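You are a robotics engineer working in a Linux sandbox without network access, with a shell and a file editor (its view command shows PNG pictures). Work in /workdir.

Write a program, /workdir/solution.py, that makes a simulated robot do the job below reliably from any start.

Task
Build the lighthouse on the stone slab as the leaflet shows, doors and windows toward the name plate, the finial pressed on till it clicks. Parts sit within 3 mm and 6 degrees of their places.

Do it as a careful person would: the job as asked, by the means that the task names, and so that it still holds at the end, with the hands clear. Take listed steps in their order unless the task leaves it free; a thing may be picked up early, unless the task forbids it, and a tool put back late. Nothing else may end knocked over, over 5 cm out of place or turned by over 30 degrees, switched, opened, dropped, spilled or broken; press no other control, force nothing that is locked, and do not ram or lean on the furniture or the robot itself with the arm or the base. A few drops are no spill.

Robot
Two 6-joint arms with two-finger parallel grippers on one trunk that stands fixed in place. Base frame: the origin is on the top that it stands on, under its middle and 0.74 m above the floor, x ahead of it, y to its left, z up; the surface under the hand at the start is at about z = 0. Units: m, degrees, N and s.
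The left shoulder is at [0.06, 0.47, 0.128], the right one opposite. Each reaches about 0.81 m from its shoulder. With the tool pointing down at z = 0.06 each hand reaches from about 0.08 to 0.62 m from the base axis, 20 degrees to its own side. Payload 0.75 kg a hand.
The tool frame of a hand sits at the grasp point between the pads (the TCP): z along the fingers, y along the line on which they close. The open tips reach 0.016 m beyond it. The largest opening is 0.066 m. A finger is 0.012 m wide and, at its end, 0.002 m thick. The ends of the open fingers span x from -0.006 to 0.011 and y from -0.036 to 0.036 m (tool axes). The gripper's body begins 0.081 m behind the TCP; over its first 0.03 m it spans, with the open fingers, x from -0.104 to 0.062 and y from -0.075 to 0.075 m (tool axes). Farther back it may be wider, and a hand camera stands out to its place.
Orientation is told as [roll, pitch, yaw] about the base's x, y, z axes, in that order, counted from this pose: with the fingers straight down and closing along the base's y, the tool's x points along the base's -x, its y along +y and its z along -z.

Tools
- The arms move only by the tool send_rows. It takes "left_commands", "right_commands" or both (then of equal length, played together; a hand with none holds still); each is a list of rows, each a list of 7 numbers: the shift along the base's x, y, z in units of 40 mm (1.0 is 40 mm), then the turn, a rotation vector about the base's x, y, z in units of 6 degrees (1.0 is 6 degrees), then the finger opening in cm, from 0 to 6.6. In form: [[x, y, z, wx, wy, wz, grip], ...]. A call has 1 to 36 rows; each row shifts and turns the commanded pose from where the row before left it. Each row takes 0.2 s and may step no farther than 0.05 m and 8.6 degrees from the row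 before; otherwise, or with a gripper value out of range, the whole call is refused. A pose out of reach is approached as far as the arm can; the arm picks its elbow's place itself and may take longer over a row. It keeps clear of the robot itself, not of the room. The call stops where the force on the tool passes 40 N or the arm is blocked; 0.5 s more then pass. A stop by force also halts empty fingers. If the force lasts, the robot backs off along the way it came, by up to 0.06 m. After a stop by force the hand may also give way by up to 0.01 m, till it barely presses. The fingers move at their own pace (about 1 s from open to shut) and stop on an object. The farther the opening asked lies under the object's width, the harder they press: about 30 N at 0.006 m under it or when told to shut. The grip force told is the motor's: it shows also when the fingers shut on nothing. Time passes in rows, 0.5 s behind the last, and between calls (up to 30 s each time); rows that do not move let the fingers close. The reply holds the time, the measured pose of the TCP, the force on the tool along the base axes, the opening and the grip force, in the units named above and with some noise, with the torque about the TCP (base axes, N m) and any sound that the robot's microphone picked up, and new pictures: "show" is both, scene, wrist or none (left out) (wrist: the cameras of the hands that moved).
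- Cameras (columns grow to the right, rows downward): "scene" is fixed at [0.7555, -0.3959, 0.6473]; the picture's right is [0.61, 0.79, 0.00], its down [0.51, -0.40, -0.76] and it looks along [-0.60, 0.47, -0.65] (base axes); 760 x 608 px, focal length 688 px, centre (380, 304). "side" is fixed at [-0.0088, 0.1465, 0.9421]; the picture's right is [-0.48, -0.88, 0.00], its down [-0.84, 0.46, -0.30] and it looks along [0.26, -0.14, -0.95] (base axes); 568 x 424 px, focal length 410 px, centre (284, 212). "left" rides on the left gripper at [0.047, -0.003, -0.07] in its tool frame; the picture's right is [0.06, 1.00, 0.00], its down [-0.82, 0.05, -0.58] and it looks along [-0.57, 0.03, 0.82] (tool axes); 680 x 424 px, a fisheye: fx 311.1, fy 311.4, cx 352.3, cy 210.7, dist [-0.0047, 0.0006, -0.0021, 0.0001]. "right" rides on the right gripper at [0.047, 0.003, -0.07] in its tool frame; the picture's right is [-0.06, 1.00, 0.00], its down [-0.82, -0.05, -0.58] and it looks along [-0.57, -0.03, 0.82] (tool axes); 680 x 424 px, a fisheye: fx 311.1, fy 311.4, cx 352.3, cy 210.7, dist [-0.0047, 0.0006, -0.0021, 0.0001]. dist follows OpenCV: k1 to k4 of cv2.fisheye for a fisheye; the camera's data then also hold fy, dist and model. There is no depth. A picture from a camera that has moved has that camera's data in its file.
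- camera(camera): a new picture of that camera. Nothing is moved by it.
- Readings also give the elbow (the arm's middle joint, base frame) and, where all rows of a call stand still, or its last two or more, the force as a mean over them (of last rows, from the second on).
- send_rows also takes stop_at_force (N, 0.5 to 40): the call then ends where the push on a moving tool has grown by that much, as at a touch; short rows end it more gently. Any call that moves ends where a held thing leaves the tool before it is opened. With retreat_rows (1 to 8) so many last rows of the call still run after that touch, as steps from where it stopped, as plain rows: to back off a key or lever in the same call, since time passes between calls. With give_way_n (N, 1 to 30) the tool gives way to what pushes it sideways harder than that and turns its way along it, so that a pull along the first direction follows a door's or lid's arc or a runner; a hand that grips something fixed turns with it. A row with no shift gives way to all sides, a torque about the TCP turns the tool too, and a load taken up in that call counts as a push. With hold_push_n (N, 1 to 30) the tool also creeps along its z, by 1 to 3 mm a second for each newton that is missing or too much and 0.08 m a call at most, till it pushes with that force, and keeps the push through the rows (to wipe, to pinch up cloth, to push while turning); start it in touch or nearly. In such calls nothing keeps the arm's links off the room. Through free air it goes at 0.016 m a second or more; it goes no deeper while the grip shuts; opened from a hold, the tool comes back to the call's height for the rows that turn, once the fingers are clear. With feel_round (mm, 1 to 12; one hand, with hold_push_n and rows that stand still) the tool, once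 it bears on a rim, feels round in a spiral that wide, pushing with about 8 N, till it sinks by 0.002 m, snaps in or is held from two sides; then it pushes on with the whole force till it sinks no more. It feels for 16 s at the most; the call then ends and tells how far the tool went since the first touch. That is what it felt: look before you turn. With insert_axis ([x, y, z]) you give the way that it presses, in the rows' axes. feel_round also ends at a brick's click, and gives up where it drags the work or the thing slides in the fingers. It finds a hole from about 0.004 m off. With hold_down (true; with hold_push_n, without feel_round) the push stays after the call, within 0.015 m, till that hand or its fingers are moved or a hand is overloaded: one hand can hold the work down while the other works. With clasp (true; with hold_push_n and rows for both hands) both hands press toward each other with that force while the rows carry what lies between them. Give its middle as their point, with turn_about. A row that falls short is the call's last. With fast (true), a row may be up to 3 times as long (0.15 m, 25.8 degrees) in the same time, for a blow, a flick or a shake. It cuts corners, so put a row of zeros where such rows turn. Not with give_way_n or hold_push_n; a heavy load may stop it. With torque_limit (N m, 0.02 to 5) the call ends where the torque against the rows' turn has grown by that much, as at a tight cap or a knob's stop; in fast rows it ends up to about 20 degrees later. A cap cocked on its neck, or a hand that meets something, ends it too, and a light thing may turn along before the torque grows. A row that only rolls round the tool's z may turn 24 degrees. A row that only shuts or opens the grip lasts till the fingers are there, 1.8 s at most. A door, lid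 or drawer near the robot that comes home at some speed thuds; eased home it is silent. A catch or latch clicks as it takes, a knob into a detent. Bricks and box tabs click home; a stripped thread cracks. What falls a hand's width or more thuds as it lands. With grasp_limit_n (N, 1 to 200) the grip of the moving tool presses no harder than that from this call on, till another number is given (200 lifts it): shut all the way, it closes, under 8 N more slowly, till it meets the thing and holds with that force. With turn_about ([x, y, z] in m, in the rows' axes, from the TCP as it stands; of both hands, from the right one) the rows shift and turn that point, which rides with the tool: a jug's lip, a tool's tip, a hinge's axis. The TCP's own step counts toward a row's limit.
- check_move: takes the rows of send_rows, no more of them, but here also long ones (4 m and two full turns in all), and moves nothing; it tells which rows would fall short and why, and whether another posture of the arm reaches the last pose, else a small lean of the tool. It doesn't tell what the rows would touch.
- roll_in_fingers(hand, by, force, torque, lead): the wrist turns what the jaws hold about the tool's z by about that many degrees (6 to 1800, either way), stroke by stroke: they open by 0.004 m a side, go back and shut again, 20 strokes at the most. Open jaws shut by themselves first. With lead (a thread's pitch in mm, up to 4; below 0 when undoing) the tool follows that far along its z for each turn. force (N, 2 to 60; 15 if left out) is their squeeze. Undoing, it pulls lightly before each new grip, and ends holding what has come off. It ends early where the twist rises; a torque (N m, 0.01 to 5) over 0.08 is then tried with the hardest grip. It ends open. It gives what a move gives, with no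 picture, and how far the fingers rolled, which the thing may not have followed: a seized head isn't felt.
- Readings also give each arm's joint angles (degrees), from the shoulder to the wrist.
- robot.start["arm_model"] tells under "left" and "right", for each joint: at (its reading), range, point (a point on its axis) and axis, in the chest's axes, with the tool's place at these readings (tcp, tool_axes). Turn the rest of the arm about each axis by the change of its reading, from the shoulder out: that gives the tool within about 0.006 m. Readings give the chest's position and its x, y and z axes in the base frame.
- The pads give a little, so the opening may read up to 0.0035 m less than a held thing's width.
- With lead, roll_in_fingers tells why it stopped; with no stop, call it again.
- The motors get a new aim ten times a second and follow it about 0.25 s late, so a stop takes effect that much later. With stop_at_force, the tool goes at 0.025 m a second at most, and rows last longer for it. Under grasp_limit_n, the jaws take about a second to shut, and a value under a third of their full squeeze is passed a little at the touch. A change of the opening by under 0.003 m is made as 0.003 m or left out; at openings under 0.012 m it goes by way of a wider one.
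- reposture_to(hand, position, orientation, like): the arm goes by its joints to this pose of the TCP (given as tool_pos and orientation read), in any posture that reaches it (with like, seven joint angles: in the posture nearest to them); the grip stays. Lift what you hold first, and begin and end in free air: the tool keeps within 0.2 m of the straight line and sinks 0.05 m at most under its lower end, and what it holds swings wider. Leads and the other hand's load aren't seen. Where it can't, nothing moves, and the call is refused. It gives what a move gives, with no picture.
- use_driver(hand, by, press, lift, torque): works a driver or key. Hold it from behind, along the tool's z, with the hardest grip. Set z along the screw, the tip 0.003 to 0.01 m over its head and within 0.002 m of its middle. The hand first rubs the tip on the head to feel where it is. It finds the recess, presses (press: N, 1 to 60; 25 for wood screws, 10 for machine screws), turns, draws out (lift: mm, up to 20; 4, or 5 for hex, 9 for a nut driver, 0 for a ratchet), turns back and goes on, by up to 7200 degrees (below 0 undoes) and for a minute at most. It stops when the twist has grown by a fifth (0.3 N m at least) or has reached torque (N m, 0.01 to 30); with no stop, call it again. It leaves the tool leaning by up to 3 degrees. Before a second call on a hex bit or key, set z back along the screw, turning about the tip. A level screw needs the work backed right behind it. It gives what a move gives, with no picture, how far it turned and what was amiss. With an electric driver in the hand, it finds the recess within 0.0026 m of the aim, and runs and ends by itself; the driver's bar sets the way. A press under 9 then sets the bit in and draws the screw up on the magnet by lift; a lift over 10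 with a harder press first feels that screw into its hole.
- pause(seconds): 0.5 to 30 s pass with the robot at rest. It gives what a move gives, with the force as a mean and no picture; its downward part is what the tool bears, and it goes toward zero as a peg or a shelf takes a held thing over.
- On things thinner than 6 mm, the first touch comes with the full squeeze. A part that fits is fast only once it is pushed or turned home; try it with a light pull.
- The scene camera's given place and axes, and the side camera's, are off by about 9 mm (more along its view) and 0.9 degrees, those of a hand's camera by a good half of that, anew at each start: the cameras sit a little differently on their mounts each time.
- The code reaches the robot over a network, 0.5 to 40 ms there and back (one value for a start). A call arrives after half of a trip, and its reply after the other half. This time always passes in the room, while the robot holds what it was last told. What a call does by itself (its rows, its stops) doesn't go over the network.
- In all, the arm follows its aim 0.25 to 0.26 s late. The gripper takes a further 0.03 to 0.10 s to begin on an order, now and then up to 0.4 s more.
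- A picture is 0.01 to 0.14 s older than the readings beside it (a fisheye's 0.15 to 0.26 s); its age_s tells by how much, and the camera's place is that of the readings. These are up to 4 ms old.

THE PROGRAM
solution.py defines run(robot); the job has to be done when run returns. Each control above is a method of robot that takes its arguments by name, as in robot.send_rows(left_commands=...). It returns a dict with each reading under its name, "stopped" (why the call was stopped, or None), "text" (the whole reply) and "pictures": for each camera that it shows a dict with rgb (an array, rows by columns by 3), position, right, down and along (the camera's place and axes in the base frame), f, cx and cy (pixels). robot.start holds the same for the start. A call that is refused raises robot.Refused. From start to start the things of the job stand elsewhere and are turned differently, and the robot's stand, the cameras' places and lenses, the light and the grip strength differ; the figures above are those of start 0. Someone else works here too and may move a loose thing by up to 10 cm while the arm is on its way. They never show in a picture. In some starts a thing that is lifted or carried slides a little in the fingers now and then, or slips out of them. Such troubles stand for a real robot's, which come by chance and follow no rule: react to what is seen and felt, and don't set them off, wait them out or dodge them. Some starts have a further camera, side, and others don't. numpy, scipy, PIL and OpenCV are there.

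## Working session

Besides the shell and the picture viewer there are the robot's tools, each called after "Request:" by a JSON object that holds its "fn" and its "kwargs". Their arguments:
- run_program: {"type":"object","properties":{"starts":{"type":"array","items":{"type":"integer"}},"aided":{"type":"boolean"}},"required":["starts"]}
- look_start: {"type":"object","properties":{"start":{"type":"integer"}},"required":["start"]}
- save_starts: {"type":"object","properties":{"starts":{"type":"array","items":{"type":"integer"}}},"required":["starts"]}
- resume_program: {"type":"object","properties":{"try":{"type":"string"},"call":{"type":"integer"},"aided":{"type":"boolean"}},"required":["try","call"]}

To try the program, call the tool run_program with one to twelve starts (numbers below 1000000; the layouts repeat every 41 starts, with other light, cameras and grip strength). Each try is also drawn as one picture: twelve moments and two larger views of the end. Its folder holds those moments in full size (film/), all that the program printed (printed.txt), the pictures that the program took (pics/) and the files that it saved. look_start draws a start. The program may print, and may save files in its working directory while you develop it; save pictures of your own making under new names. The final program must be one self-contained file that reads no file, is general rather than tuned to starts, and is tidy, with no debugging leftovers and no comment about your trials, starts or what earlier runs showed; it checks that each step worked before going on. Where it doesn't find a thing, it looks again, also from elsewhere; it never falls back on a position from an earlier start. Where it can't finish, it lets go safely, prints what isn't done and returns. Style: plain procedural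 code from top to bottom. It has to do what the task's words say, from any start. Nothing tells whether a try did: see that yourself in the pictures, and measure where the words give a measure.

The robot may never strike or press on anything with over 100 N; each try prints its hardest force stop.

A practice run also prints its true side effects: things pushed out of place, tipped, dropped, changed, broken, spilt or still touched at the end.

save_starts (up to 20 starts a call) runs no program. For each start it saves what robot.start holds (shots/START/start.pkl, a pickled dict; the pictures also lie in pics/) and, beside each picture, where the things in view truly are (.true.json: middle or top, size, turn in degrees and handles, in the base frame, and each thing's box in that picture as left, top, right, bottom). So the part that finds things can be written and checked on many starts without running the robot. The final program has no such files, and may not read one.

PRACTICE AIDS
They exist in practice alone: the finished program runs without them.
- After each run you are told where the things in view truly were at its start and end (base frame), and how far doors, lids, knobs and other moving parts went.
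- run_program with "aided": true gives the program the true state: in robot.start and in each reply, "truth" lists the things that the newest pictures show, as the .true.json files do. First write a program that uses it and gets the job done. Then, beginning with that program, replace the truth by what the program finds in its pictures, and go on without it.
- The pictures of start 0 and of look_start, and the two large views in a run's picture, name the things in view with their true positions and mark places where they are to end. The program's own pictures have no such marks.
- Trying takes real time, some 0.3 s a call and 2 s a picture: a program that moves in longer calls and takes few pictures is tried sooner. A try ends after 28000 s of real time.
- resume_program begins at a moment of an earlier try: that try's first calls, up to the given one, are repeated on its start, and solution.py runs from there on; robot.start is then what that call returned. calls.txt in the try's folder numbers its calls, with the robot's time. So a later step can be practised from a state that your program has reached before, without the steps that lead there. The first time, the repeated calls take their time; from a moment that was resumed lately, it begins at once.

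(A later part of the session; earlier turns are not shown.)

```bash
cd /workdir && cat dev/p6_world.py dev/p8_search.py
```

```text
# ---------------------------------------------------------------- what is believed about the arms and the things

def make_world(robot):
    """One joint estimate holds both hands' true poses, the things' poses and the errors of the joints' readings."""
    arms = {side: make_arm(robot.start, side) for side in ("left", "right")}
    things = {name: dict(name=name, shape=form, T=np.eye(4), known=False, score=0, faced=False, built=False, missed=[],
                         may="lie" if name == "finial" else "stand") for name, form in SHAPES.items()}
    movers = [*arms.values(), *things.values()]
    cov = np.eye(6 * (len(movers) + 2)) * MM ** 2
    for k, mover in enumerate(movers):
        mover["rows"] = slice(6 * k, 6 * k + 6)
    world = dict(robot=robot, arms=arms, things=things, movers=movers, cov=cov, heard="")
    for k, arm in enumerate(arms.values(), len(movers)):
        arm["joint_rows"] = slice(6 * k, 6 * k + 6)
        spreads = np.vstack([own_jacobian(arm, arm["q"]), np.eye(6)]) * JOINT_ERROR
        both = np.r_[arm["rows"], arm["joint_rows"]]
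        cov[np.ix_(both, both)] = spreads @ spreads.T + np.diag([2 * MM] * 3 + [DEG] * 3 + [0] * 6) ** 2
    return world


def own_jacobian(arm, q):
    return np.kron(np.eye(2), tool_at(arm, q + arm["offsets"])[:3, :3].T) @ jacobian(arm, q + arm["offsets"])


def believe(world, thing, T, sigma):
    """Take a thing to be at T, give or take sigma, whatever was believed before."""
    rows = thing["rows"]
    world["cov"][rows, :] = world["cov"][:, rows] = 0
    world["cov"][rows, rows] = spread(T, sigma)
    thing.update(T=T, known=True)


def attach(world, thing, base, T, sigma):
    """Take a thing to be at T in the frame of a hand or of another thing, give or take sigma."""
    carry = np.eye(len(world["cov"]))
    carry[thing["rows"]] = adjoint(T) @ carry[base["rows"]]
    world["cov"] = carry @ world["cov"] @ carry.T
    thing.update(T=base["T"] @ T, known=True)
    doubt(world, thing, sigma)


def doubt(world, thing, sigma, frame=None):
    world["cov"][thing["rows"], thing["rows"]] += spread(thing["T"], sigma, frame)


def doubt_grip(world, arm, share):
    """Allow for the held part having slid and swung between the pads by this share of what it may."""
    if arm["holds"] is not None:
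        doubt(world, arm["holds"], share * SLIP, arm["T"] @ pose(PAD))


def loosen(world):
    """Allow for things having been nudged a little: the slab with what is built on it, the others each by itself."""
    slab = world["things"]["slab"]
    riders = np.zeros((len(world["cov"]), 6))
    for thing in known_things(world, [arm["holds"] for arm in world["arms"].values()]):
        if thing is slab or thing["built"]:
            riders[thing["rows"]] = adjoint(inverse(slab["T"]) @ thing["T"])
        doubt(world, thing, NUDGE * (0.12 if thing is slab or thing["built"] else 1))
    world["cov"] += riders @ spread(slab["T"], NUDGE) @ riders.T


def known_things(world, but=()):
    left_out = [other["name"] for other in but if other is not None]
    return [thing for name, thing in world["things"].items() if thing["known"] and name not in left_out]


def is_held(world, thing):
    return any(arm["holds"] is thing for arm in world["arms"].values())


def take_readings(world, reply):
    """Carry the hands' poses, and what they hold, along with the motors' readings."""
    for side, arm in world["arms"].items():
        tool = read_tool(reply, side)
        q = joints_for(arm, tool)
        T, cov = true_tool(arm, q), world["cov"]
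        riders = np.zeros((len(cov), 6))
        riders[arm["rows"]] = np.eye(6)
        if arm["holds"] is not None:
            grip = inverse(arm["T"]) @ arm["holds"]["T"]
            riders[arm["holds"]["rows"]], arm["holds"]["T"] = adjoint(grip), T @ grip
        carry = np.eye(len(cov))
        carry[:, arm["joint_rows"]] += riders @ (own_jacobian(arm, q) - own_jacobian(arm, arm["q"]))
        way = np.linalg.norm(q - arm["q"])
        world["cov"] = carry @ cov @ carry.T + riders @ np.diag(np.repeat(DRIFT, 3) ** 2 * way) @ riders.T
        arm.update(T=T, q=q, tool=tool, width=reply[side + "_grip_width"], force=np.array(reply[side + "_contact_force"]))
        if arm["holds"] is not None and (arm["width"] < 0.6 * arm["held_width"] or "left the tool" in reply["text"]):
            arm["holds"].update(known=False, score=0, may="lean")
            arm["holds"] = None
    world["heard"] += str(reply.get("heard") or "")


def calibrate_camera(world, arm):
    """Find how the hand's camera sits on its mount from the open fingers in its first picture."""
    view = make_view(world["robot"].start["pictures"][arm["side"]])
    blades = dict(shape=jaws(arm["width"]), T=arm["tool"])
    mask_out(view, covered_by(view, shape(*jaws(arm["width"] - 4 * MM, True)["solids"][2:]), arm["tool"]))
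    fit(view, [blades], [], [blades], spread(arm["tool"], [5 * MM] * 3 + [0.4 * DEG] * 3, view["T"]), (30, 20, 10, 5, 3, 2))
    arm.update(mount=inverse(blades["T"]) @ view["T"], gain=1.0)


def mask_fingers(arm, view):
    """Leave the fingers' pixels out of account, except round a held part, whose outline shows against them."""
    fingers, part = jaws(arm["width"], True), arm["holds"]
    hidden = covered_by(view, fingers, arm["T"])
    if part is not None:
        hidden &= ~covered_by(view, part["shape"], part["T"], (41, 17))
        view["fingers"] = [(fingers, inverse(arm["mount"]))]
    mask_out(view, hidden)


def take_view(world, arm):
    """A new picture of a hand's camera, at the pose that it is believed to have."""
    send(world, arm, [arm["command"]])
    view = make_view(world["robot"].camera(camera=arm["side"])["pictures"][arm["side"]], arm["gain"])
    view.update(T=arm["T"] @ arm["mount"], q=arm["q"])
    mask_fingers(arm, view)
    return view


def update(world, arm, view, chosen, reaches, matches=None):
    """Bring all beliefs in line with the chosen things' edges in a picture."""
    step, world["cov"] = fit(view, chosen, known_things(world, chosen), world["movers"], world["cov"], reaches, arm, matches)
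    for each in world["arms"].values():
        each["offsets"] = each["offsets"] + step[each["joint_rows"]]


# ---------------------------------------------------------------- finding things

def tones(rgb):
    """Brightness and two measures of hue, on a log scale."""
    logs = np.log(np.asarray(rgb, np.float32) + 10)
    return logs.mean(-1), logs[..., 0] - logs[..., 1], logs[..., 2] - logs[..., 1]


def paint_map(view, paint):
    """For each pixel, how well it passes for this paint in light or shade."""
    if paint not in view:
        (light, red, blue), (full, red0, blue0) = tones(cv2.GaussianBlur(view["rgb"], (0, 0), 0.7)), tones(PALETTE[paint])
        low, high = BRIGHTNESS.get(paint, (-0.7, 0.3))
        hue = np.hypot(red - red0, blue - blue0) / (0.05 + 0.22 * np.hypot(red0, blue0))
        view[paint] = np.exp(-0.5 * hue ** 2 - 0.5 * ((light - full - (light - full).clip(low, high)) / 0.08) ** 2).astype(np.float32)
    return view[paint]


def balance_colours(arm, view):
    """Set the camera's gains so that the grey table comes out as in the palette."""
    pixels = view["rgb"][(view["free"] > 0) & (rays_of(view, pixel_grid(view))[..., 2] < -0.75)]
    grey = np.median(pixels[np.hypot(*tones(pixels)[1:]) < 0.25], axis=0)
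    for _ in range(4):
        grey = np.median(pixels[np.abs(np.log((pixels + 1) / grey)).max(1) < 0.2], axis=0)
    gain = PALETTE["table"] / grey
    arm["gain"] = arm["gain"] * gain
    view.update(rgb=np.float32(view["rgb"] * gain), levels={})


def find_leaflet(world, views):
    """Place the leaflet's stand where it covers the most paper, and the least table, in these pictures."""
    leaflet, samples = world["things"]["leaflet"], []
    for view in views:
        papery = np.tanh(8 * (paint_map(view, "paper") - paint_map(view, "table"))) - paint_map(view, "tray")
        pixels = pixel_grid(view, 10)
        pixels = pixels[in_sight(view, pixels)]
        samples.append((view["T"][:3, 3], rays_of(view, pixels), sample(cv2.blur(papery, (9, 9)), pixels)))

    def uncovered(place):
        back, stand = inverse(upright(*place[:2], 0, place[2])), leaflet["shape"]["solids"][0]
        return -sum(papery[hit_block(stand, apply(back, eye), rays @ back[:3, :3].T)[0] < 9].sum() for eye, rays, papery in samples)

    best = min((differential_evolution(uncovered, [(0, 0.8), (-0.6, 0.6), (yaw - 1, yaw + 1)], popsize=10, seed=0, polish=False, tol=0.003)
                for yaw in np.arange(0, 360, 90) * DEG), key=lambda result: result.fun)
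    if -best.fun > 100:
        T = upright(*best.x[:2], 0, best.x[2])
        believe(world, leaflet, T, resting(leaflet, T, 10 * MM))


def ground_under(world, xy, thing):
    """Height of the table, tray or slab that a thing would rest on at this spot."""
    for name, height in GROUNDS.items():
        base = world["things"][name]
        if base["known"] and thing["name"] in PARTS and (np.abs(apply(inverse(base["T"]), [*xy, 0])[:2]) < base["shape"]["high"][:2]).all():
            return height
    return 0.0


def others_of(world, thing):
    """The known things that don't move along with this one."""
    return [other for other in known_things(world, [thing]) if not (other["built"] and thing["name"] == "slab")]


def blobs(world, view, thing, count):
    """Spots, not taken by other things, where a patch of the thing's colour and size stands out from the ground."""
    cell, size, others = 3.5 * MM, thing["shape"]["high"] - thing["shape"]["low"], others_of(world, thing)
    level = min(size[2] / 2, 0.02) + 3 * MM
    points = np.stack(np.meshgrid(np.arange(0, 0.75, cell), np.arange(-0.55, 0.55, cell), [level], indexing="ij"), -1)[:, :, 0]
    pixels, eye = project(view, points), view["T"][:3, 3]
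    shown, seen = in_sight(view, pixels), np.zeros(points.shape[:2], np.float32)
    index = np.full(shown.shape, -2)
    index[shown] = cast(others, eye, unit(points[shown] - eye))[3]
    grounds = [-1] + [i for i, other in enumerate(others) if other["name"] in GROUNDS and thing["name"] in PARTS]
    for ground in grounds:
        values = sum(sample(paint_map(view, paint), pixels[index == ground]) for paint in KEY_PAINTS[thing["name"]].split())
        seen[index == ground] = (values - np.median(np.r_[values, 0])) * (1 if ground >= 0 else 0.7)
    sigma = min(size[:2]) / cell / 3
    score = cv2.GaussianBlur(seen, (0, 0), sigma) - 0.7 * cv2.GaussianBlur(seen, (0, 0), 2 * sigma)
    peaks = (score == cv2.dilate(score, np.ones((int(2 * sigma) + 3,) * 2))) & (score > 0.015) & np.isin(index, grounds + [-2])
    return list(points[peaks][np.argsort(-score[peaks])][:count, :2])


def overlaps(world, body, depth):
    """Whether a part would reach this deep into another one."""
    others = [other for other in known_things(world) if other["score"] and other["name"] not in (body["name"], *GROUNDS)]
    points = np.vstack([apply(body["T"], surface_points(body["shape"], 6 * MM)), middle(body)])
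    points = np.vstack([points, (points + middle(body)) / 2])
    return body["name"] in PARTS and clearance(points[points[:, 2] > 0], np.zeros((points[:, 2] > 0).sum()), others) < -depth


def lowest(body):
    return apply(body["T"], surface_points(body["shape"], size_of(body) / 30))[:, 2].min()


def attitudes(thing, toppled, yaws):
    """Poses in which a thing, toppled by this turn, rests with its middle over the origin."""
    body = dict(thing, T=pose(R=rot(np.radians(toppled))))
    return [upright(0, 0, 0, yaw * DEG) @ pose(-np.r_[middle(body)[:2], lowest(body)]) @ body["T"] for yaw in yaws]


def near_pose(view, body, others, radius):
    """The shift over the table, up to radius, that best puts a body's edges on those in a coarse picture, and its merit."""
    pixel = np.linalg.norm(middle(body) - view["T"][:3, 3]) / view["focal"][0]
    factor = int(np.clip(size_of(body) / pixel / 45, 1, 8))
    coarse = shrunk(view, factor)
    edges = expected_edges(coarse, [body], others, 5.0)
    if len(edges["local"]) < 8:
        return 0, body["T"]
    steps = np.arange(-radius, radius, 2.5 * factor * pixel)
    shifts = np.stack(np.meshgrid(steps - steps.mean(), steps - steps.mean(), [0]), -1).reshape(-1, 3)
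    merit = edge_merit(coarse, edges, project(coarse, apply(body["T"], edges["local"]) + shifts[:, None]), 1)[1]
    merit = merit.max(-1).sum(-1) / (len(edges["local"]) + 25)
    return merit.max(), pose(shifts[merit.argmax()]) @ body["T"]


def resting(thing, T, sideways):
    """How uncertain the pose of a thing that rests on level ground is. A turn that doesn't show counts as none."""
    if abs(T[2, 2]) < 0.99:
        return [sideways, sideways, 0.3 * MM, 3 * DEG, 3 * DEG, 15 * DEG]
    return [sideways, sideways, 0.3 * MM, 0.2 * DEG, 0.2 * DEG, 15 * DEG * (has_front(thing) or not is_round(thing))]


def share_in_sight(view, body):
    return in_sight(view, project(view, apply(body["T"], surface_points(body["shape"], size_of(body) / 5)))).mean()


def plainness(view, body):
    """How fully and how large the picture shows a fitted body, from 0 to 1. Glass shows only from near and from the side."""
    ray = middle(body) - view["T"][:3, 3]
    pixels, slant = view["focal"][0] * size_of(body) / np.linalg.norm(ray), np.linalg.norm(np.cross(unit(ray), body["T"][:3, 2]))
    large = min(1, pixels / 55, slant / 0.4) ** 3 if body["name"] == "lantern" else min(1, pixels / 30)
    return large * min(1, body["edges"] / 60) * min(1, share_in_sight(view, body) / 0.7)


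def match_from(world, arm, view, thing, T, sigma, frame=None):
    """A body like the thing, fitted to the picture from a guess at its pose, with a score for how convincing that is."""
    body, lever = dict(thing, T=T, rest=T, sigma=sigma), adjoint(inverse(arm["T"]) @ T)
    cov = spread(T, sigma, frame) + lever @ world["cov"][arm["rows"], arm["rows"]] @ lever.T * (sigma[0] > 5 * MM and thing["name"] in GROUNDS)
    scale = view["focal"][0] / np.linalg.norm(middle(body) - view["T"][:3, 3])
    reaches = [reach for reach in (24, 16, 12, 8, 4) if reach < scale * min(size_of(body) / 8, 3 * sigma[0])]
    fit(view, [body], others_of(world, thing), [body], cov, reaches + [3, 2, 2])
    body["score"] = body["support"] * plainness(view, body)
    return body


def best_of(matches):
    return max([*matches, dict(score=0)], key=lambda match: match["score"])


def leaning_matches(world, arm, view, match):
    """Fits of a thing that may lean on something, from a fit of it on level ground."""
    for lean in np.radians([(0, 0, 0), (20, 0, 0), (-20, 0, 0), (0, 20, 0), (0, -20, 0)]):
        T = pose(middle(match), rot(lean)) @ pose(-middle(match)) @ match["T"]
        fitted = match_from(world, arm, view, match, raised(T, lowest(match) - lowest(dict(match, T=T))), ASKEW)
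        if -4 * MM < lowest(fitted) - lowest(match) < 18 * MM:
            yield dict(fitted, rest=fitted["T"], score=0.8 * fitted["score"])


def best_match(world, arm, view, thing):
    """The most convincing sight of a thing anywhere on the table in this picture."""
    others, spots, matches = others_of(world, thing), blobs(world, view, thing, 4), []
    radius = size_of(thing) * (0.45 if thing["name"] == "lantern" else 0.25)
    for toppled in [(0, 0, 0)] + (TOPPLED[thing["name"]] if thing["may"] != "stand" else []):
        span = 360 if sum(toppled) % 180 or thing["name"] == "slab" else 1 if is_round(thing) else 180
        guesses = [near_pose(view, dict(thing, T=pose((*spot, ground_under(world, spot, thing))) @ way), others, radius)
                   for way in attitudes(thing, toppled, range(-90, span - 90, 15)) for spot in spots]
        guesses = [T for _, T in sorted(guesses, key=lambda guess: -guess[0])[:10] if not overlaps(world, dict(thing, T=T), 5 * MM)]
        matches += [match_from(world, arm, view, thing, T, resting(thing, T, 20 * MM)) for T in guesses[:4]]
    for match in sorted(matches, key=lambda match: -match["score"])[:3 * (thing["may"] == "lean")]:
        matches += leaning_matches(world, arm, view, match)
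    return best_of(match for match in matches if not overlaps(world, match, 1.7 * MM))


def adopt(world, arm, view, thing, match):
    """Take a match as the thing's new place. The slab takes along what is built on it."""
    riders = [(part, inverse(thing["T"]) @ part["T"]) for part in known_things(world) if part["built"] and thing["name"] == "slab"]
    turn = about("z", yaw_of(match["T"] @ inverse(match["rest"])))
    believe(world, thing, pose((*match["T"][:2, 3], match["rest"][2, 3]), turn @ match["rest"][:3, :3]), [0.1, 0.1, *match["sigma"][2:]])
    thing.update(score=match["score"], faced=False)
    update(world, arm, view, [thing], (100, 3, 2), match["matches"])
    for part, T in riders:
        attach(world, part, thing, T, NUDGE / 2)


def blur_of(world, arm, view, thing):
    """By how many pixels a thing may lie off its expected place in the picture."""
    link = np.zeros((6, len(world["cov"])))
    link[:, thing["rows"]], link[:, arm["rows"]] = np.eye(6), -adjoint(inverse(arm["T"]) @ thing["T"])
    ray = (middle(thing) - view["T"][:3, 3]) @ thing["T"][:3, :3]
    across = np.cross(unit(ray), link[:3].T).T
    return np.sqrt(np.trace(across @ world["cov"] @ across.T)) / np.linalg.norm(ray) * view["focal"][0]


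def track(world, arm, view, but=()):
    """Fit all known things that the picture shows. One that should be in plain sight but isn't there loses its score."""
    for thing in world["things"].values():
        thing.update(edges=0, support=0)
    chosen = [thing for thing in known_things(world, but) if thing["name"] != "leaflet" and share_in_sight(view, thing) > 0.15]
    saved = [mover["T"] for mover in world["movers"]], [each["offsets"] for each in world["arms"].values()], world["cov"]
    while chosen:
        reach = 4 + 3 * max(blur_of(world, arm, view, thing) for thing in chosen)
        update(world, arm, view, chosen, [r for r in (48, 32, 20, 12, 7) if r < 1.4 * reach] + [4, 2])
        failed = [thing for thing in chosen if thing["support"] < ENOUGH and thing["edges"]]
        if not failed:
            break
        for thing in failed:
            thing["score"] *= plainness(view, thing) < 0.7
        chosen = [thing for thing in chosen if thing["support"] >= ENOUGH]
        for mover, T in zip(world["movers"], saved[0]):
            mover["T"] = T
        for each, offsets in zip(world["arms"].values(), saved[1]):
            each["offsets"] = offsets
        world["cov"], view["T"] = saved[2], arm["T"] @ arm["mount"]
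    for thing in chosen:
        if plainness(view, thing) > 0.7:
            thing["score"] = max(thing["score"], thing["support"] * plainness(view, thing))


def search(world, arm, view, names, wanted=None):
    """Look in a picture for those of these things that aren't surely found, and for a better fit of the wanted one."""
    for thing in map(world["things"].get, names):
        if not thing["built"] and not is_held(world, thing) and (thing["score"] < SURE or thing is wanted):
            match = best_match(world, arm, view, thing)
            rival = thing["support"] * plainness(view, thing) if thing is wanted else thing["score"]
            if match["score"] > max(FOUND.get(thing["name"], 0.35), 1.15 * rival):
                adopt(world, arm, view, thing, match)


def find_pane(world, arm, view, part):
    """If the picture shows a part's door or windows, turn its believed pose so that they lie there.
    Only they tell whether a cottage that has toppled is upside down."""
    panes = [solid["edges"].reshape(-1, 3) for solid in part["shape"]["solids"] if "edges" in solid and PAINTS[solid["paint"]] == "blue"]
    local = np.array([(x, pane[:, 1].min() + MM, z) for pane in panes for x in np.linspace(pane[:, 0].min(), pane[:, 0].max(), 8)[1:-1]
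                      for z in np.linspace(pane[:, 2].min(), pane[:, 2].max(), 6)[1:-1]])
    flips = [np.eye(4)] + [pose(part["shape"]["high"] * UP, about("y", np.pi))] * (part["may"] != "stand" and not is_round(part))
    poses = np.array([part["T"] @ flip @ upright(0, 0, 0, yaw * DEG) for flip in flips for yaw in range(0, 360, 3 if is_round(part) else 180)])
    points, eye = np.array([apply(T, local) for T in poses]), view["T"][:3, 3]
    pixels, rays = project(view, points), unit(points - eye)
    depth = cast(known_things(world), eye, rays.reshape(-1, 3))[0].reshape(points.shape[:2])
    shown = in_sight(view, pixels) & (depth > np.linalg.norm(points - eye, axis=-1) - 8 * MM) & ((rays * poses[:, None, :3, 1]).sum(-1) > 0.25)
    _, red, blue = tones(sample(view["rgb"], pixels))
    evidence = (shown * (blue - red).clip(0, 0.4)).mean(1)
    if evidence.max() > max(0.15, 0 if is_round(part) else 1.1 * np.sort(evidence)[-2]):
        attach(world, part, part, inverse(part["T"]) @ poses[evidence.argmax()], np.zeros(6))
        doubt(world, part, [0, 0, 0, 0, 0, 4 * DEG], part["T"])
        update(world, arm, view, [part], (4, 3, 2))
        part["faced"] = True


def check_load(world, arm, view):
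    """Refit what the hand holds from several guesses, in case it has slid or swung in the fingers."""
    part, pads = arm["holds"], arm["T"] @ pose(PAD)
    kept = match_from(world, arm, view, part, part["T"], [0.7 * MM] * 3 + [DEG] * 3)
    guesses = [raised(pads @ pose(R=about("y", swing * DEG)) @ inverse(pads) @ part["T"], -drop * MM)
               for drop, swing in SLIDES[:4 if kept["support"] > 2 * ENOUGH else None]]
    slid = max((match_from(world, arm, view, part, T, SLIP, pads) for T in guesses), key=lambda match: match["support"])
    if slid["support"] > max(1.25 * kept["support"], 1.4 * ENOUGH):
        attach(world, part, arm, inverse(arm["T"]) @ slid["T"], np.zeros(6))
        doubt_grip(world, arm, 0.7)


def study(world, arm, view, wanted=None):
    """Learn all that a picture tells about the hand and the things."""
    if arm["holds"] is not None:
        check_load(world, arm, view)
    track(world, arm, view)
    search(world, arm, view, [*GROUNDS, *SEARCH_ORDER], wanted)
    for part in known_things(world):
        if has_front(part) and part["score"] and not part["faced"]:
            find_pane(world, arm, view, part)


def look(world, arm, wanted=None):
    study(world, arm, take_view(world, arm), wanted)


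def look_at(world, point, azimuth, distance, slant):
    """Have whichever hand can do it most easily look at a point, in about this direction."""
    (points, room), obstacles, options = hand_points(WIDEST), known_things(world), []
    for arm in world["arms"].values():
        for turn in (0, -20, 20, -40, 40):
            for lean in (0, -15, 15):
                T = camera_pose(arm, point, distance, azimuth + turn * DEG, slant + lean * DEG)
                merit = ease(arm, [T], (points, room + 15 * MM), obstacles) - (abs(turn) + abs(lean)) / 70 - 0.4 * arm["parked"]
                options.append((merit, arm, T))
    merit, arm, T = max(options, key=lambda option: option[0])
    if merit > -5:
        take_turn(world, arm)
        travel(world, arm, T)
        open_wide(world, arm)
        look(world, arm)


def find(world, thing, everywhere=True):
    """Look for a thing where it was and where the others are, from three sides. If that fails, distrust all that is believed
    of the loose parts and look all over the table, for the thing in any attitude. Tells whether it was found."""
    near = [each["T"][:3, 3] * [1, 1, 0] for each in (thing, *map(world["things"].get, list(GROUNDS)[::-1])) if each["T"][:3, 3].any()]
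    far = [np.array([x, y, 0]) for y in (-0.1, 0.1, -0.35, 0.35) for x in (0.2, 0.5)]
    for spots, azimuths in ((near, (0, -120, 120)), (near + far, (60, -60, 180)))[:1 + everywhere]:
        if spots is not near and not thing["score"] and thing["name"] in PARTS:
            thing["may"] = "lean"
            for part in map(world["things"].get, PARTS):
                if not part["built"]:
                    part.update(known=False, score=0)
        for azimuth in azimuths:
            for spot in spots:
                if not thing["score"]:
                    look_at(world, spot, azimuth * DEG, 0.28 if thing["name"] in PARTS else 0.36, 35 * DEG)
    return thing["score"] > 0


def find_front(world, part):
    """Look round a standing part till its door or window has been seen."""
    for turn in (90, -90, 0, 180):
        if has_front(part) and part["score"] and stands(part) and not part["faced"]:
            look_at(world, middle(part), yaw_of(part["T"]) + turn * DEG, 0.2, 50 * DEG)


def survey(world):
    """Get to know the hands' errors and the table, first from high above and then tray by tray."""
    arms, things, views = list(world["arms"].values()), world["things"], []
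    for arm in arms:
        calibrate_camera(world, arm)
        send(world, arm, [raised(arm["command"], HIGH - arm["T"][2, 3])])
    for arm in arms:
        views.append((arm, take_view(world, arm)))
        balance_colours(*views[-1])
    for arm in arms:
        side = np.sign(arm["shoulder"][1])
        travel(world, arm, camera_pose(arm, np.array([0.34, 0.17 * side, 0]), 0.4, 90 * DEG * side, 0))
    for arm in arms:
        view = take_view(world, arm)
        views.append((arm, view))
        balance_colours(arm, view)
        if things["slab"]["known"] and (match := best_match(world, arm, view, things["slab"]))["score"] > 0.3:
            update(world, arm, view, [things["slab"]], (100, 3, 2), match["matches"])
        track(world, arm, view)
        search(world, arm, view, GROUNDS)
    for arm, view in views:
        view["T"] = true_tool(arm, view["q"]) @ arm["mount"]
    find_leaflet(world, [view for _, view in views])
    for arm, view in views[2:]:
        view["T"] = arm["T"] @ arm["mount"]
        study(world, arm, view)
    for tray in (things["tray"], things["other tray"]):
        if tray["known"]:
            look_at(world, tray["T"][:3, 3], 0, 0.28, 35 * DEG)
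```

```bash
cd /workdir && cat dev/p2_vision.py dev/p4_models.py
```

```text
# ---------------------------------------------------------------- geometry

def rot(w):
    """Rotation matrix of a rotation vector (radians)."""
    return cv2.Rodrigues(np.asarray(w, float))[0]


def rotvec(R):
    return Rotation.from_matrix(R).as_rotvec()


def unit(v):
    return v / (np.linalg.norm(v, axis=-1, keepdims=True) + 1e-12)


def pose(p=(0, 0, 0), R=np.eye(3)):
    T = np.eye(4)
    T[:3, :3], T[:3, 3] = R, p
    return T


def upright(x, y, z, yaw=0.0):
    return pose((x, y, z), rot([0, 0, yaw]))


def apply(T, points):
    return np.asarray(points) @ T[:3, :3].T + T[:3, 3]


def inverse(T):
    return pose(-T[:3, :3].T @ T[:3, 3], T[:3, :3].T)


def nudged(T, step):
    """T shifted by step[:3] and turned about its own origin by step[3:], in base axes."""
    return pose(T[:3, 3] + step[:3], rot(step[3:]) @ T[:3, :3])


def difference(T, origin):
    """The step that takes origin to T."""
    return np.r_[T[:3, 3] - origin[:3, 3], rotvec(T[:3, :3] @ origin[:3, :3].T)]


def adjoint(T):
    """How a small step of a frame, in its own axes, shows in a frame that rides on it at T."""
    back = T[:3, :3].T
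    return np.block([[back, back @ np.cross(np.eye(3), T[:3, 3]).T], [np.zeros((3, 3)), back]])


def raised(T, height):
    return pose(height * UP) @ T


def yaw_of(T):
    return np.arctan2(T[1, 0] - T[0, 1], T[0, 0] + T[1, 1])


def angle_between(a, b):
    return np.arccos(np.clip(unit(a) @ unit(b), -1, 1))


def wrap(angle, period=2 * np.pi):
    return (angle + period / 2) % period - period / 2


# ---------------------------------------------------------------- solids and rays

def lathe(rows, at=(0, 0)):
    """A turned solid. Rows are (radius, height, paint up to the next row) in mm, outside first, going up."""
    profile = np.array([row[:2] for row in rows], float) * MM
    return dict(profile=profile, at=np.array([*at, 0.0]) * MM, hull=ConvexHull(profile).equations,
                paint=np.array([PAINTS.index(row[2]) for row in rows[:-1]]))


def block(corners, paint):
    """A convex solid with these corners (mm)."""
    corners = np.array(corners, float) * MM
    planes = ConvexHull(corners).equations
    planes = planes[np.unique(planes.round(5) + 0.0, axis=0, return_index=True)[1]]
    on = np.abs(corners @ planes[:, :3].T + planes[:, 3]) < 1e-7
    edges = [(corners[i], corners[j]) for i in range(len(corners)) for j in range(i) if (on[i] & on[j]).sum() >= 2]
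    return dict(planes=planes, edges=np.array(edges), paint=PAINTS.index(paint))


def box(x0, x1, y0, y1, z0, z1, paint):
    return block([(x, y, z) for x in (x0, x1) for y in (y0, y1) for z in (z0, z1)], paint)


def shape(*solids):
    """Solids that move together, with their bounding box."""
    points = []
    for solid in solids:
        if "profile" in solid:
            points += [solid["at"] + (s * r, s * r, z) for r, z in solid["profile"] for s in (-1, 1)]
        else:
            points += list(solid["edges"].reshape(-1, 3))
    return dict(solids=solids, low=np.min(points, 0), high=np.max(points, 0))


def hit_lathe(solid, origin, rays):
    o = origin - solid["at"]
    (r0, z0), (r1, z1) = solid["profile"][:-1].T, solid["profile"][1:].T
    a, b = z1 - z0, r0 - r1
    dx, dy, dz = rays.T[:, :, None]
    k = a * r0 + b * (z0 - o[2])
    A = a * a * (dx * dx + dy * dy) - (b * dz) ** 2
    B = a * a * (o[0] * dx + o[1] * dy) + k * b * dz
    C = a * a * (o[0] ** 2 + o[1] ** 2) - k * k
    with np.errstate(all="ignore"):
        root = np.sqrt(np.where(a == 0, 0, B * B - A * C))
        t = (-B - root) / A
        r, z = np.hypot(o[0] + t * dx, o[1] + t * dy), o[2] + t * dz
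        other = (a * r + b * z - a * r0 - b * z0) ** 2 > 1e-12 * (a * a + b * b)
        t = np.where(other | (a < 0), (-B + root) / A, t)
        r, z = np.hypot(o[0] + t * dx, o[1] + t * dy), o[2] + t * dz
        along = ((z - z0) * a - (r - r0) * b) / (a * a + b * b)
        off = (a * r + b * z - a * r0 - b * z0) ** 2 > 1e-12 * (a * a + b * b)
        t = np.where((t > 0) & (along >= 0) & (along <= 1) & ~off, t, np.inf)
    i = t.argmin(1)
    t = t[np.arange(len(t)), i]
    radial = unit((o + np.minimum(t, 9)[:, None] * rays) * [1, 1, 0])
    return t, unit(radial * a[i, None] + np.outer(b[i], UP)), solid["paint"][i]


def hit_block(solid, origin, rays):
    normals = solid["planes"][:, :3]
    slope = rays @ normals.T + 1e-15
    t = -(normals @ origin + solid["planes"][:, 3]) / slope
    enter = np.where(slope < 0, t, -np.inf)
    first, last = enter.max(1), np.where(slope > 0, t, np.inf).min(1)
    return np.where((first < last) & (first > 0), first, np.inf), normals[enter.argmax(1)], np.full(len(rays), solid["paint"])


def cast(bodies, origin, rays):
    """What each ray meets first: distance, surface normal, paint and index of the body (-1: the table or beyond)."""
    depth = np.where(rays[:, 2] < -0.1, -origin[2] / np.minimum(rays[:, 2], -0.1), 9.0)
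    normal, index = np.tile(UP, (len(rays), 1)), np.full(len(rays), -1)
    paint = np.full(len(rays), PAINTS.index("table"))
    for i, body in enumerate(bodies):
        R, form = body["T"][:3, :3], body["shape"]
        o, d = (origin - body["T"][:3, 3]) @ R, rays @ R
        t0, t1 = (form["low"] - o) / (d + 1e-15), (form["high"] - o) / (d + 1e-15)
        near = np.nonzero(np.minimum(t0, t1).max(1).clip(0) <= np.maximum(t0, t1).min(1))[0]
        for solid in form["solids"] if len(near) else ():
            t, n, colour = (hit_lathe if "profile" in solid else hit_block)(solid, o, d[near])
            won = t < depth[near] + np.where(index[near] < 0, 0.02, 0)
            at = near[won]
            depth[at], normal[at], paint[at], index[at] = t[won], n[won] @ R.T, colour[won], i
    return depth, normal, paint, index


def outline(form, eye, spacing):
    """Points on the edges and contours of a shape as seen from eye, and their tangents, in its own frame."""
    points, tangents, lines = [np.zeros((0, 3))], [np.zeros((0, 3))], []
    for solid in form["solids"]:
        if "profile" not in solid:
            lines += list(solid["edges"])
            continue
        e, profile = eye - solid["at"], solid["profile"]
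        for r, z in profile[profile[:, 0] > 0]:
            t = np.linspace(0, 2 * np.pi, max(10, int(2 * np.pi * r / spacing)), endpoint=False) + z * 977
            points.append(solid["at"] + np.c_[r * np.cos(t), r * np.sin(t), 0 * t + z])
            tangents.append(np.c_[-np.sin(t), np.cos(t), 0 * t])
        for (r0, z0), (r1, z1) in zip(profile[:-1], profile[1:]):
            cosine = (r0 + (r1 - r0) * (e[2] - z0) / (z1 - z0)) / np.hypot(*e[:2]) if z1 > z0 else 2
            for side in (-1, 1) if abs(cosine) < 1 else ():
                t = np.arctan2(e[1], e[0]) + side * np.arccos(cosine)
                lines.append([solid["at"] + (r * np.cos(t), r * np.sin(t), z) for r, z in ((r0, z0), (r1, z1))])
    for a, b in lines:
        n = int(np.linalg.norm(b - a) / spacing + 0.6)
        points.append(a + np.outer((np.arange(n) + 0.5) / max(n, 1), b - a))
        tangents.append(np.tile(unit(b - a), (n, 1)))
    return np.vstack(points), np.vstack(tangents)


# ---------------------------------------------------------------- cameras

def make_view(picture, gain=1.0):
    """A hand camera's picture with its lens and its pose as read."""
    axes = Rotation.from_matrix(np.array([picture["right"], picture["down"], picture["along"]]).T).as_matrix()
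    return dict(rgb=np.float32(picture["rgb"] * gain), T=pose(picture["position"], axes), dist=picture["dist"], levels={}, fingers=[],
                focal=np.array([picture["f"], picture["fy"]]), centre=np.array([picture["cx"], picture["cy"]]))


def edge_tones(colour, soft_light):
    """Opponent colours as log brightness and two measures of hue that shade doesn't change."""
    return np.float32(np.concatenate([np.log(colour[..., :1] + 12), 1.4 * colour[..., 1:] / (soft_light[..., None] + 12)], -1))


def shrunk(view, factor):
    """The same view in edge tones and with pixels this many times as large. The cameras blur hue more than brightness."""
    if factor not in view["levels"]:
        colour, free = (cv2.resize(image, None, fx=1 / factor, fy=1 / factor, interpolation=cv2.INTER_AREA)
                        for image in (np.float32(view["rgb"] @ OPPONENT), view["free"]))
        bleed = 0.8 / factor
        view["levels"][factor] = dict(tones=edge_tones(colour, cv2.GaussianBlur(colour[..., 0], (0, 0), bleed)), free=free, bleed=bleed)
    return dict(view, **view["levels"][factor], focal=view["focal"] / factor, centre=(view["centre"] + 0.5) / factor - 0.5)


def pixel_grid(view, step=1):
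    height, width = view["rgb"].shape[:2]
    return np.stack(np.meshgrid(np.arange(0, width, step), np.arange(0, height, step)), -1) + (step - 1) / 2


def covered_by(view, form, T, rim=(3, 3)):
    """The pixels that a shape covers, with a rim of this height and width."""
    grid = pixel_grid(view, 4)
    index = cast([dict(shape=form, T=T)], view["T"][:3, 3], rays_of(view, grid.reshape(-1, 2)))[3]
    return cv2.dilate(cv2.resize(np.float32(index.reshape(grid.shape[:2]) == 0), view["rgb"].shape[1::-1]), np.ones(rim)) > 0.3


def mask_out(view, hidden):
    """Leave these pixels, and the lens's dark rim, out of account."""
    view["free"] = np.float32((np.linalg.norm((pixel_grid(view) - view["centre"]) / view["focal"], axis=-1) < FISHEYE_RIM) & ~hidden)


def stretch(view, angle):
    return 1 + sum(k * angle ** (2 * i + 2) for i, k in enumerate(view["dist"]))


def project(view, points):
    c = (points - view["T"][:3, 3]) @ view["T"][:3, :3]
    rho = np.hypot(c[..., 0], c[..., 1]) + 1e-12
    angle = np.arctan2(rho, c[..., 2])
    return view["centre"] + view["focal"] * c[..., :2] * (angle * stretch(view, np.minimum(angle, 1.3)) / rho)[..., None]


def rays_of(view, pixels):
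    m = (pixels - view["centre"]) / view["focal"]
    rho = np.linalg.norm(m, axis=-1, keepdims=True) + 1e-12
    angle = rho / stretch(view, rho / stretch(view, rho))
    return np.concatenate([m / rho * np.sin(angle), np.cos(angle)], -1) @ view["T"][:3, :3].T


def sample(image, pixels, border=cv2.BORDER_REPLICATE):
    """Interpolated values of an image at an array of pixels."""
    flat = pixels.reshape(-1, 2).astype(np.float32)
    grid = np.resize(flat, (len(flat) // 1024 + 1, 1024, 2)) if len(flat) else np.zeros((1, 1, 2), np.float32)
    values = cv2.remap(image, grid, None, cv2.INTER_LINEAR, borderMode=border)
    return values.reshape(-1, *image.shape[2:])[:len(flat)].reshape(*pixels.shape[:-1], *image.shape[2:])


def in_sight(view, pixels):
    return sample(view["free"], pixels, cv2.BORDER_CONSTANT) > 0.99


def shade(paint, normal):
    """The colour that a surface is expected to show under light from above; polished brass looks alike all round."""
    return COLOURS[paint] * np.where(paint[..., None] == PAINTS.index("mirror"), 1, 0.57 + 0.43 * normal[..., 2:].clip(-0.4))


# ---------------------------------------------------------------- the kit (mm; each thing's origin is under its middle)

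def walls(x, y, thickness, height, paint):
    return ([box(-x, x, *sorted((s * y, s * (y - thickness))), 0, height, paint) for s in (-1, 1)]
            + [box(*sorted((s * x, s * (x - thickness))), thickness - y, y - thickness, 0, height, paint) for s in (-1, 1)])


def hoop(inner, outer, low, high, paint):
    return lathe([(r, z, paint) for r, z in ((inner, low), (outer, low), (outer, high), (inner, high), (inner, low))])


def drum(radius, spigot, paint, pane=None):
    solids = [lathe([(0, 0, paint), (radius, 0, paint), (radius - 1.7, 36.2, paint), (spigot, 36.2, "wood"),
                     (spigot, 43.4, "wood"), (spigot - 0.6, 44, "wood"), (0, 44, "wood")])]
    if pane:
        half, low, high, proud = pane
        solids.append(block([(x, y - radius + z / 18, z) for x in (-half, half) for y in (-proud, 2) for z in (low, high)], "blue"))
    return shape(*solids)


SLAB_RIM = ((-89.7, 29), (-57, 59.3), (68.3, 59.3), (89.5, 39.2), (89.5, -36.2), (67.1, -59.5), (-61.6, -59.5), (-89.7, -39.4))
ROUND_PAD, SQUARE_PAD, BOLLARD = (-37, 8), (45, 22), (48, -36)
TRAY_FLOOR, RIDGE = 5, (32, 265)
TRAY = shape(box(-104, 104, -111, 111, 0, TRAY_FLOOR, "tray"), *walls(104.9, 112.2, 4.1, 15.1, "tray"))
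SHAPES = {
    "slab": shape(block([(x, y, z) for x, y in SLAB_RIM for z in (0, 24)], "stone"), box(-57, 13, -54, -36, 24, 24.3, "plate"),
                  block([(SQUARE_PAD[0] + a * (23.6 - c), SQUARE_PAD[1] + b * (15.5 - c), z) for a in (-1, 1) for b in (-1, 1)
                         for c, z in ((0, 24), (0, 31), (0.4, 31.4))], "wood"),
                  lathe([(23, 24, "wood"), (23, 30.9, "wood"), (22.5, 31.4, "wood"), (0, 31.4, "wood")], ROUND_PAD),
                  lathe([(4.8, 24, "black"), (4.8, 44.8, "black"), (3.6, 46, "black"), (0, 46, "black")], BOLLARD)),
    "tray": TRAY,
    "other tray": TRAY,
    "leaflet": shape(block([(x, y, z) for x in (-210, 210) for y, z in ((-96, 0), (96, 0), RIDGE)], "paper")),
    "cottage": shape(*walls(28, 20, 4, 32, "white"), box(-5, 5, -20.2, -19, 0.5, 22, "blue"),
                     *[box(x - 5, x + 5, -20.2, -19, 12, 22, "blue") for x in (-17, 17)]),
    "roof": shape(block([(x, y, z) for x in (-29.9, 29.9) for y, z in ((-23, 7.8), (-23, 14.9), (0, 30.9), (23, 14.9), (23, 7.8))], "red"),
                  box(-23.5, 23.5, -15.5, 15.5, 0, 7.8, "red")),
    "life ring": shape(lathe([(5.2, 0, "orange"), (12.7, 0, "orange"), (14.5, 1.8, "orange"), (14.5, 8, "orange"), (12.7, 9.8, "orange"),
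                              (6.1, 9.8, "orange"), (5.2, 8.8, "shadow"), (5.2, 0, "shadow")])),
    "door drum": drum(28.8, 20.9, "white", (6.4, 2, 24.4, 0.6)),
    "wide red drum": drum(26.7, 19, "red"),
    "window drum": drum(24.8, 16.9, "white", (4.8, 13.2, 27.4, 1.1)),
    "narrow red drum": drum(22.7, 14.9, "red"),
    "gallery": shape(lathe([(0, 0, "black"), (27.9, 0, "black"), (27.9, 12.7, "black"), (14.1, 12.7, "brass"), (14.1, 20.8, "brass"),
                            (10, 20.8, "brass"), (9.2, 19.9, "shadow"), (9.2, 12.7, "black"), (0, 12.7, "black")]),
                     hoop(26, 27.9, 21.1, 22.7, "black")),
    "lamp": shape(lathe([(0, 0, "yellow"), (8.8, 0, "yellow"), (8.8, 19.5, "yellow"), (7.3, 19.5, "bulb"), (7, 24.2, "bulb"),
                         (4.1, 26.9, "bulb"), (0, 26.9, "bulb")])),
    "lantern": shape(lathe([(13.2, 0, "haze"), (17.7, 0, "rim"), (17.7, 1.6, "glint"), (16.9, 1.6, "smoke"), (14.6, 1.6, "glass"),
                            (14.6, 34.2, "smoke"), (17.7, 34.2, "rim"), (17.7, 35.8, "glint"), (16.9, 35.8, "smoke"),
                            (13.2, 35.8, "haze"), (13.2, 0, "haze")])),
    "dome": shape(lathe([(0, 0, "green"), (13, 0, "green"), (13, 7.1, "green"), (20.9, 7.1, "green"), (20.9, 14.9, "green"), (6.4, 26.6, "green"),
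                         (2.85, 26.6, "brass"), (2.85, 32.3, "brass"), (2, 33.1, "brass"), (0, 33.1, "brass")])),
    "finial": shape(lathe([(r, z, "mirror") for r, z in ((0, 0), (7, 0), (7, 14.7), (4.9, 19.4), (2.3, 21), (0, 21))])),
}

TRUNK = dict(shape=shape(lathe([(0, 0, "black"), (55, 0, "black"), (55, 900, "black"), (0, 900, "black")])), T=np.eye(4))


def jaws(width, whole=False):
    """The finger blades at this opening, in the tool's frame; whole adds the fingers' thick ends."""
    pieces = [[(x, y, 15.8) for x in (-2.1, 7.9) for y in (0, 1.55)] + [(x, y, -25) for x in (-16.2, 16.1) for y in (3.7, 19.2)]]
    if whole:
        pieces += [[(x, y, -25) for x in (-17, 17) for y in (3.7, 20)] + [(x, y, -50) for x in (-27, 22) for y in (5.5, 29)],
                   [(x, y, z) for x, z in ((19, -42), (26, -45), (29, -52), (24, -80), (-24, -80), (-28, -48)) for y in (4.5, 31)]]
    return shape(*[block([(x, s * (y + width / 2 / MM), z) for x, y, z in piece], "finger") for piece in pieces for s in (-1, 1)])


PARTS = list(SHAPES)[4:]
GROUNDS = {"slab": 24 * MM, "tray": TRAY_FLOOR * MM, "other tray": TRAY_FLOOR * MM}
SEARCH_ORDER = ("roof", "wide red drum", "narrow red drum", "door drum", "window drum", "gallery", "dome", "cottage", "life ring",
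                "lamp", "finial", "lantern")
# The turns (rotation vectors in degrees) by which a part may have toppled on level ground.
TOPPLED = {**{name: [(0, 93, 0), (0, 180, 0)] if "drum" in name else [(0, 90, 0)] for name in PARTS},
           "cottage": [(90, 0, 0), (0, 90, 0)], "roof": [(90, 0, 0), (0, 90, 0), (145, 0, 0)],
           "gallery": [(0, 90, 0), (0, 180, 0)], "dome": [(0, 90, 0), (0, 136, 0)]}
FOUND = {"lantern": 0.3, "finial": 0.4}
KEY_PAINTS = dict(zip(SHAPES, ("stone", "tray", "tray", "paper", "white", "red", "orange", "white", "red", "white", "red", "black",
                               "yellow bulb", "smoke", "green", "brass")))
BRIGHTNESS = dict(stone=(-0.35, 0.15), black=(-0.6, 0.25), white=(-0.25, 0.4), paper=(-0.4, 0.3), table=(-0.45, 0.25), brass=(-0.9, 0.6))


def is_round(thing):
    return "profile" in thing["shape"]["solids"][0]


def stands(thing):
    return thing["T"][2, 2] > 0.9


def has_front(thing):
    return thing["name"] in ("cottage", "door drum", "window drum")
```

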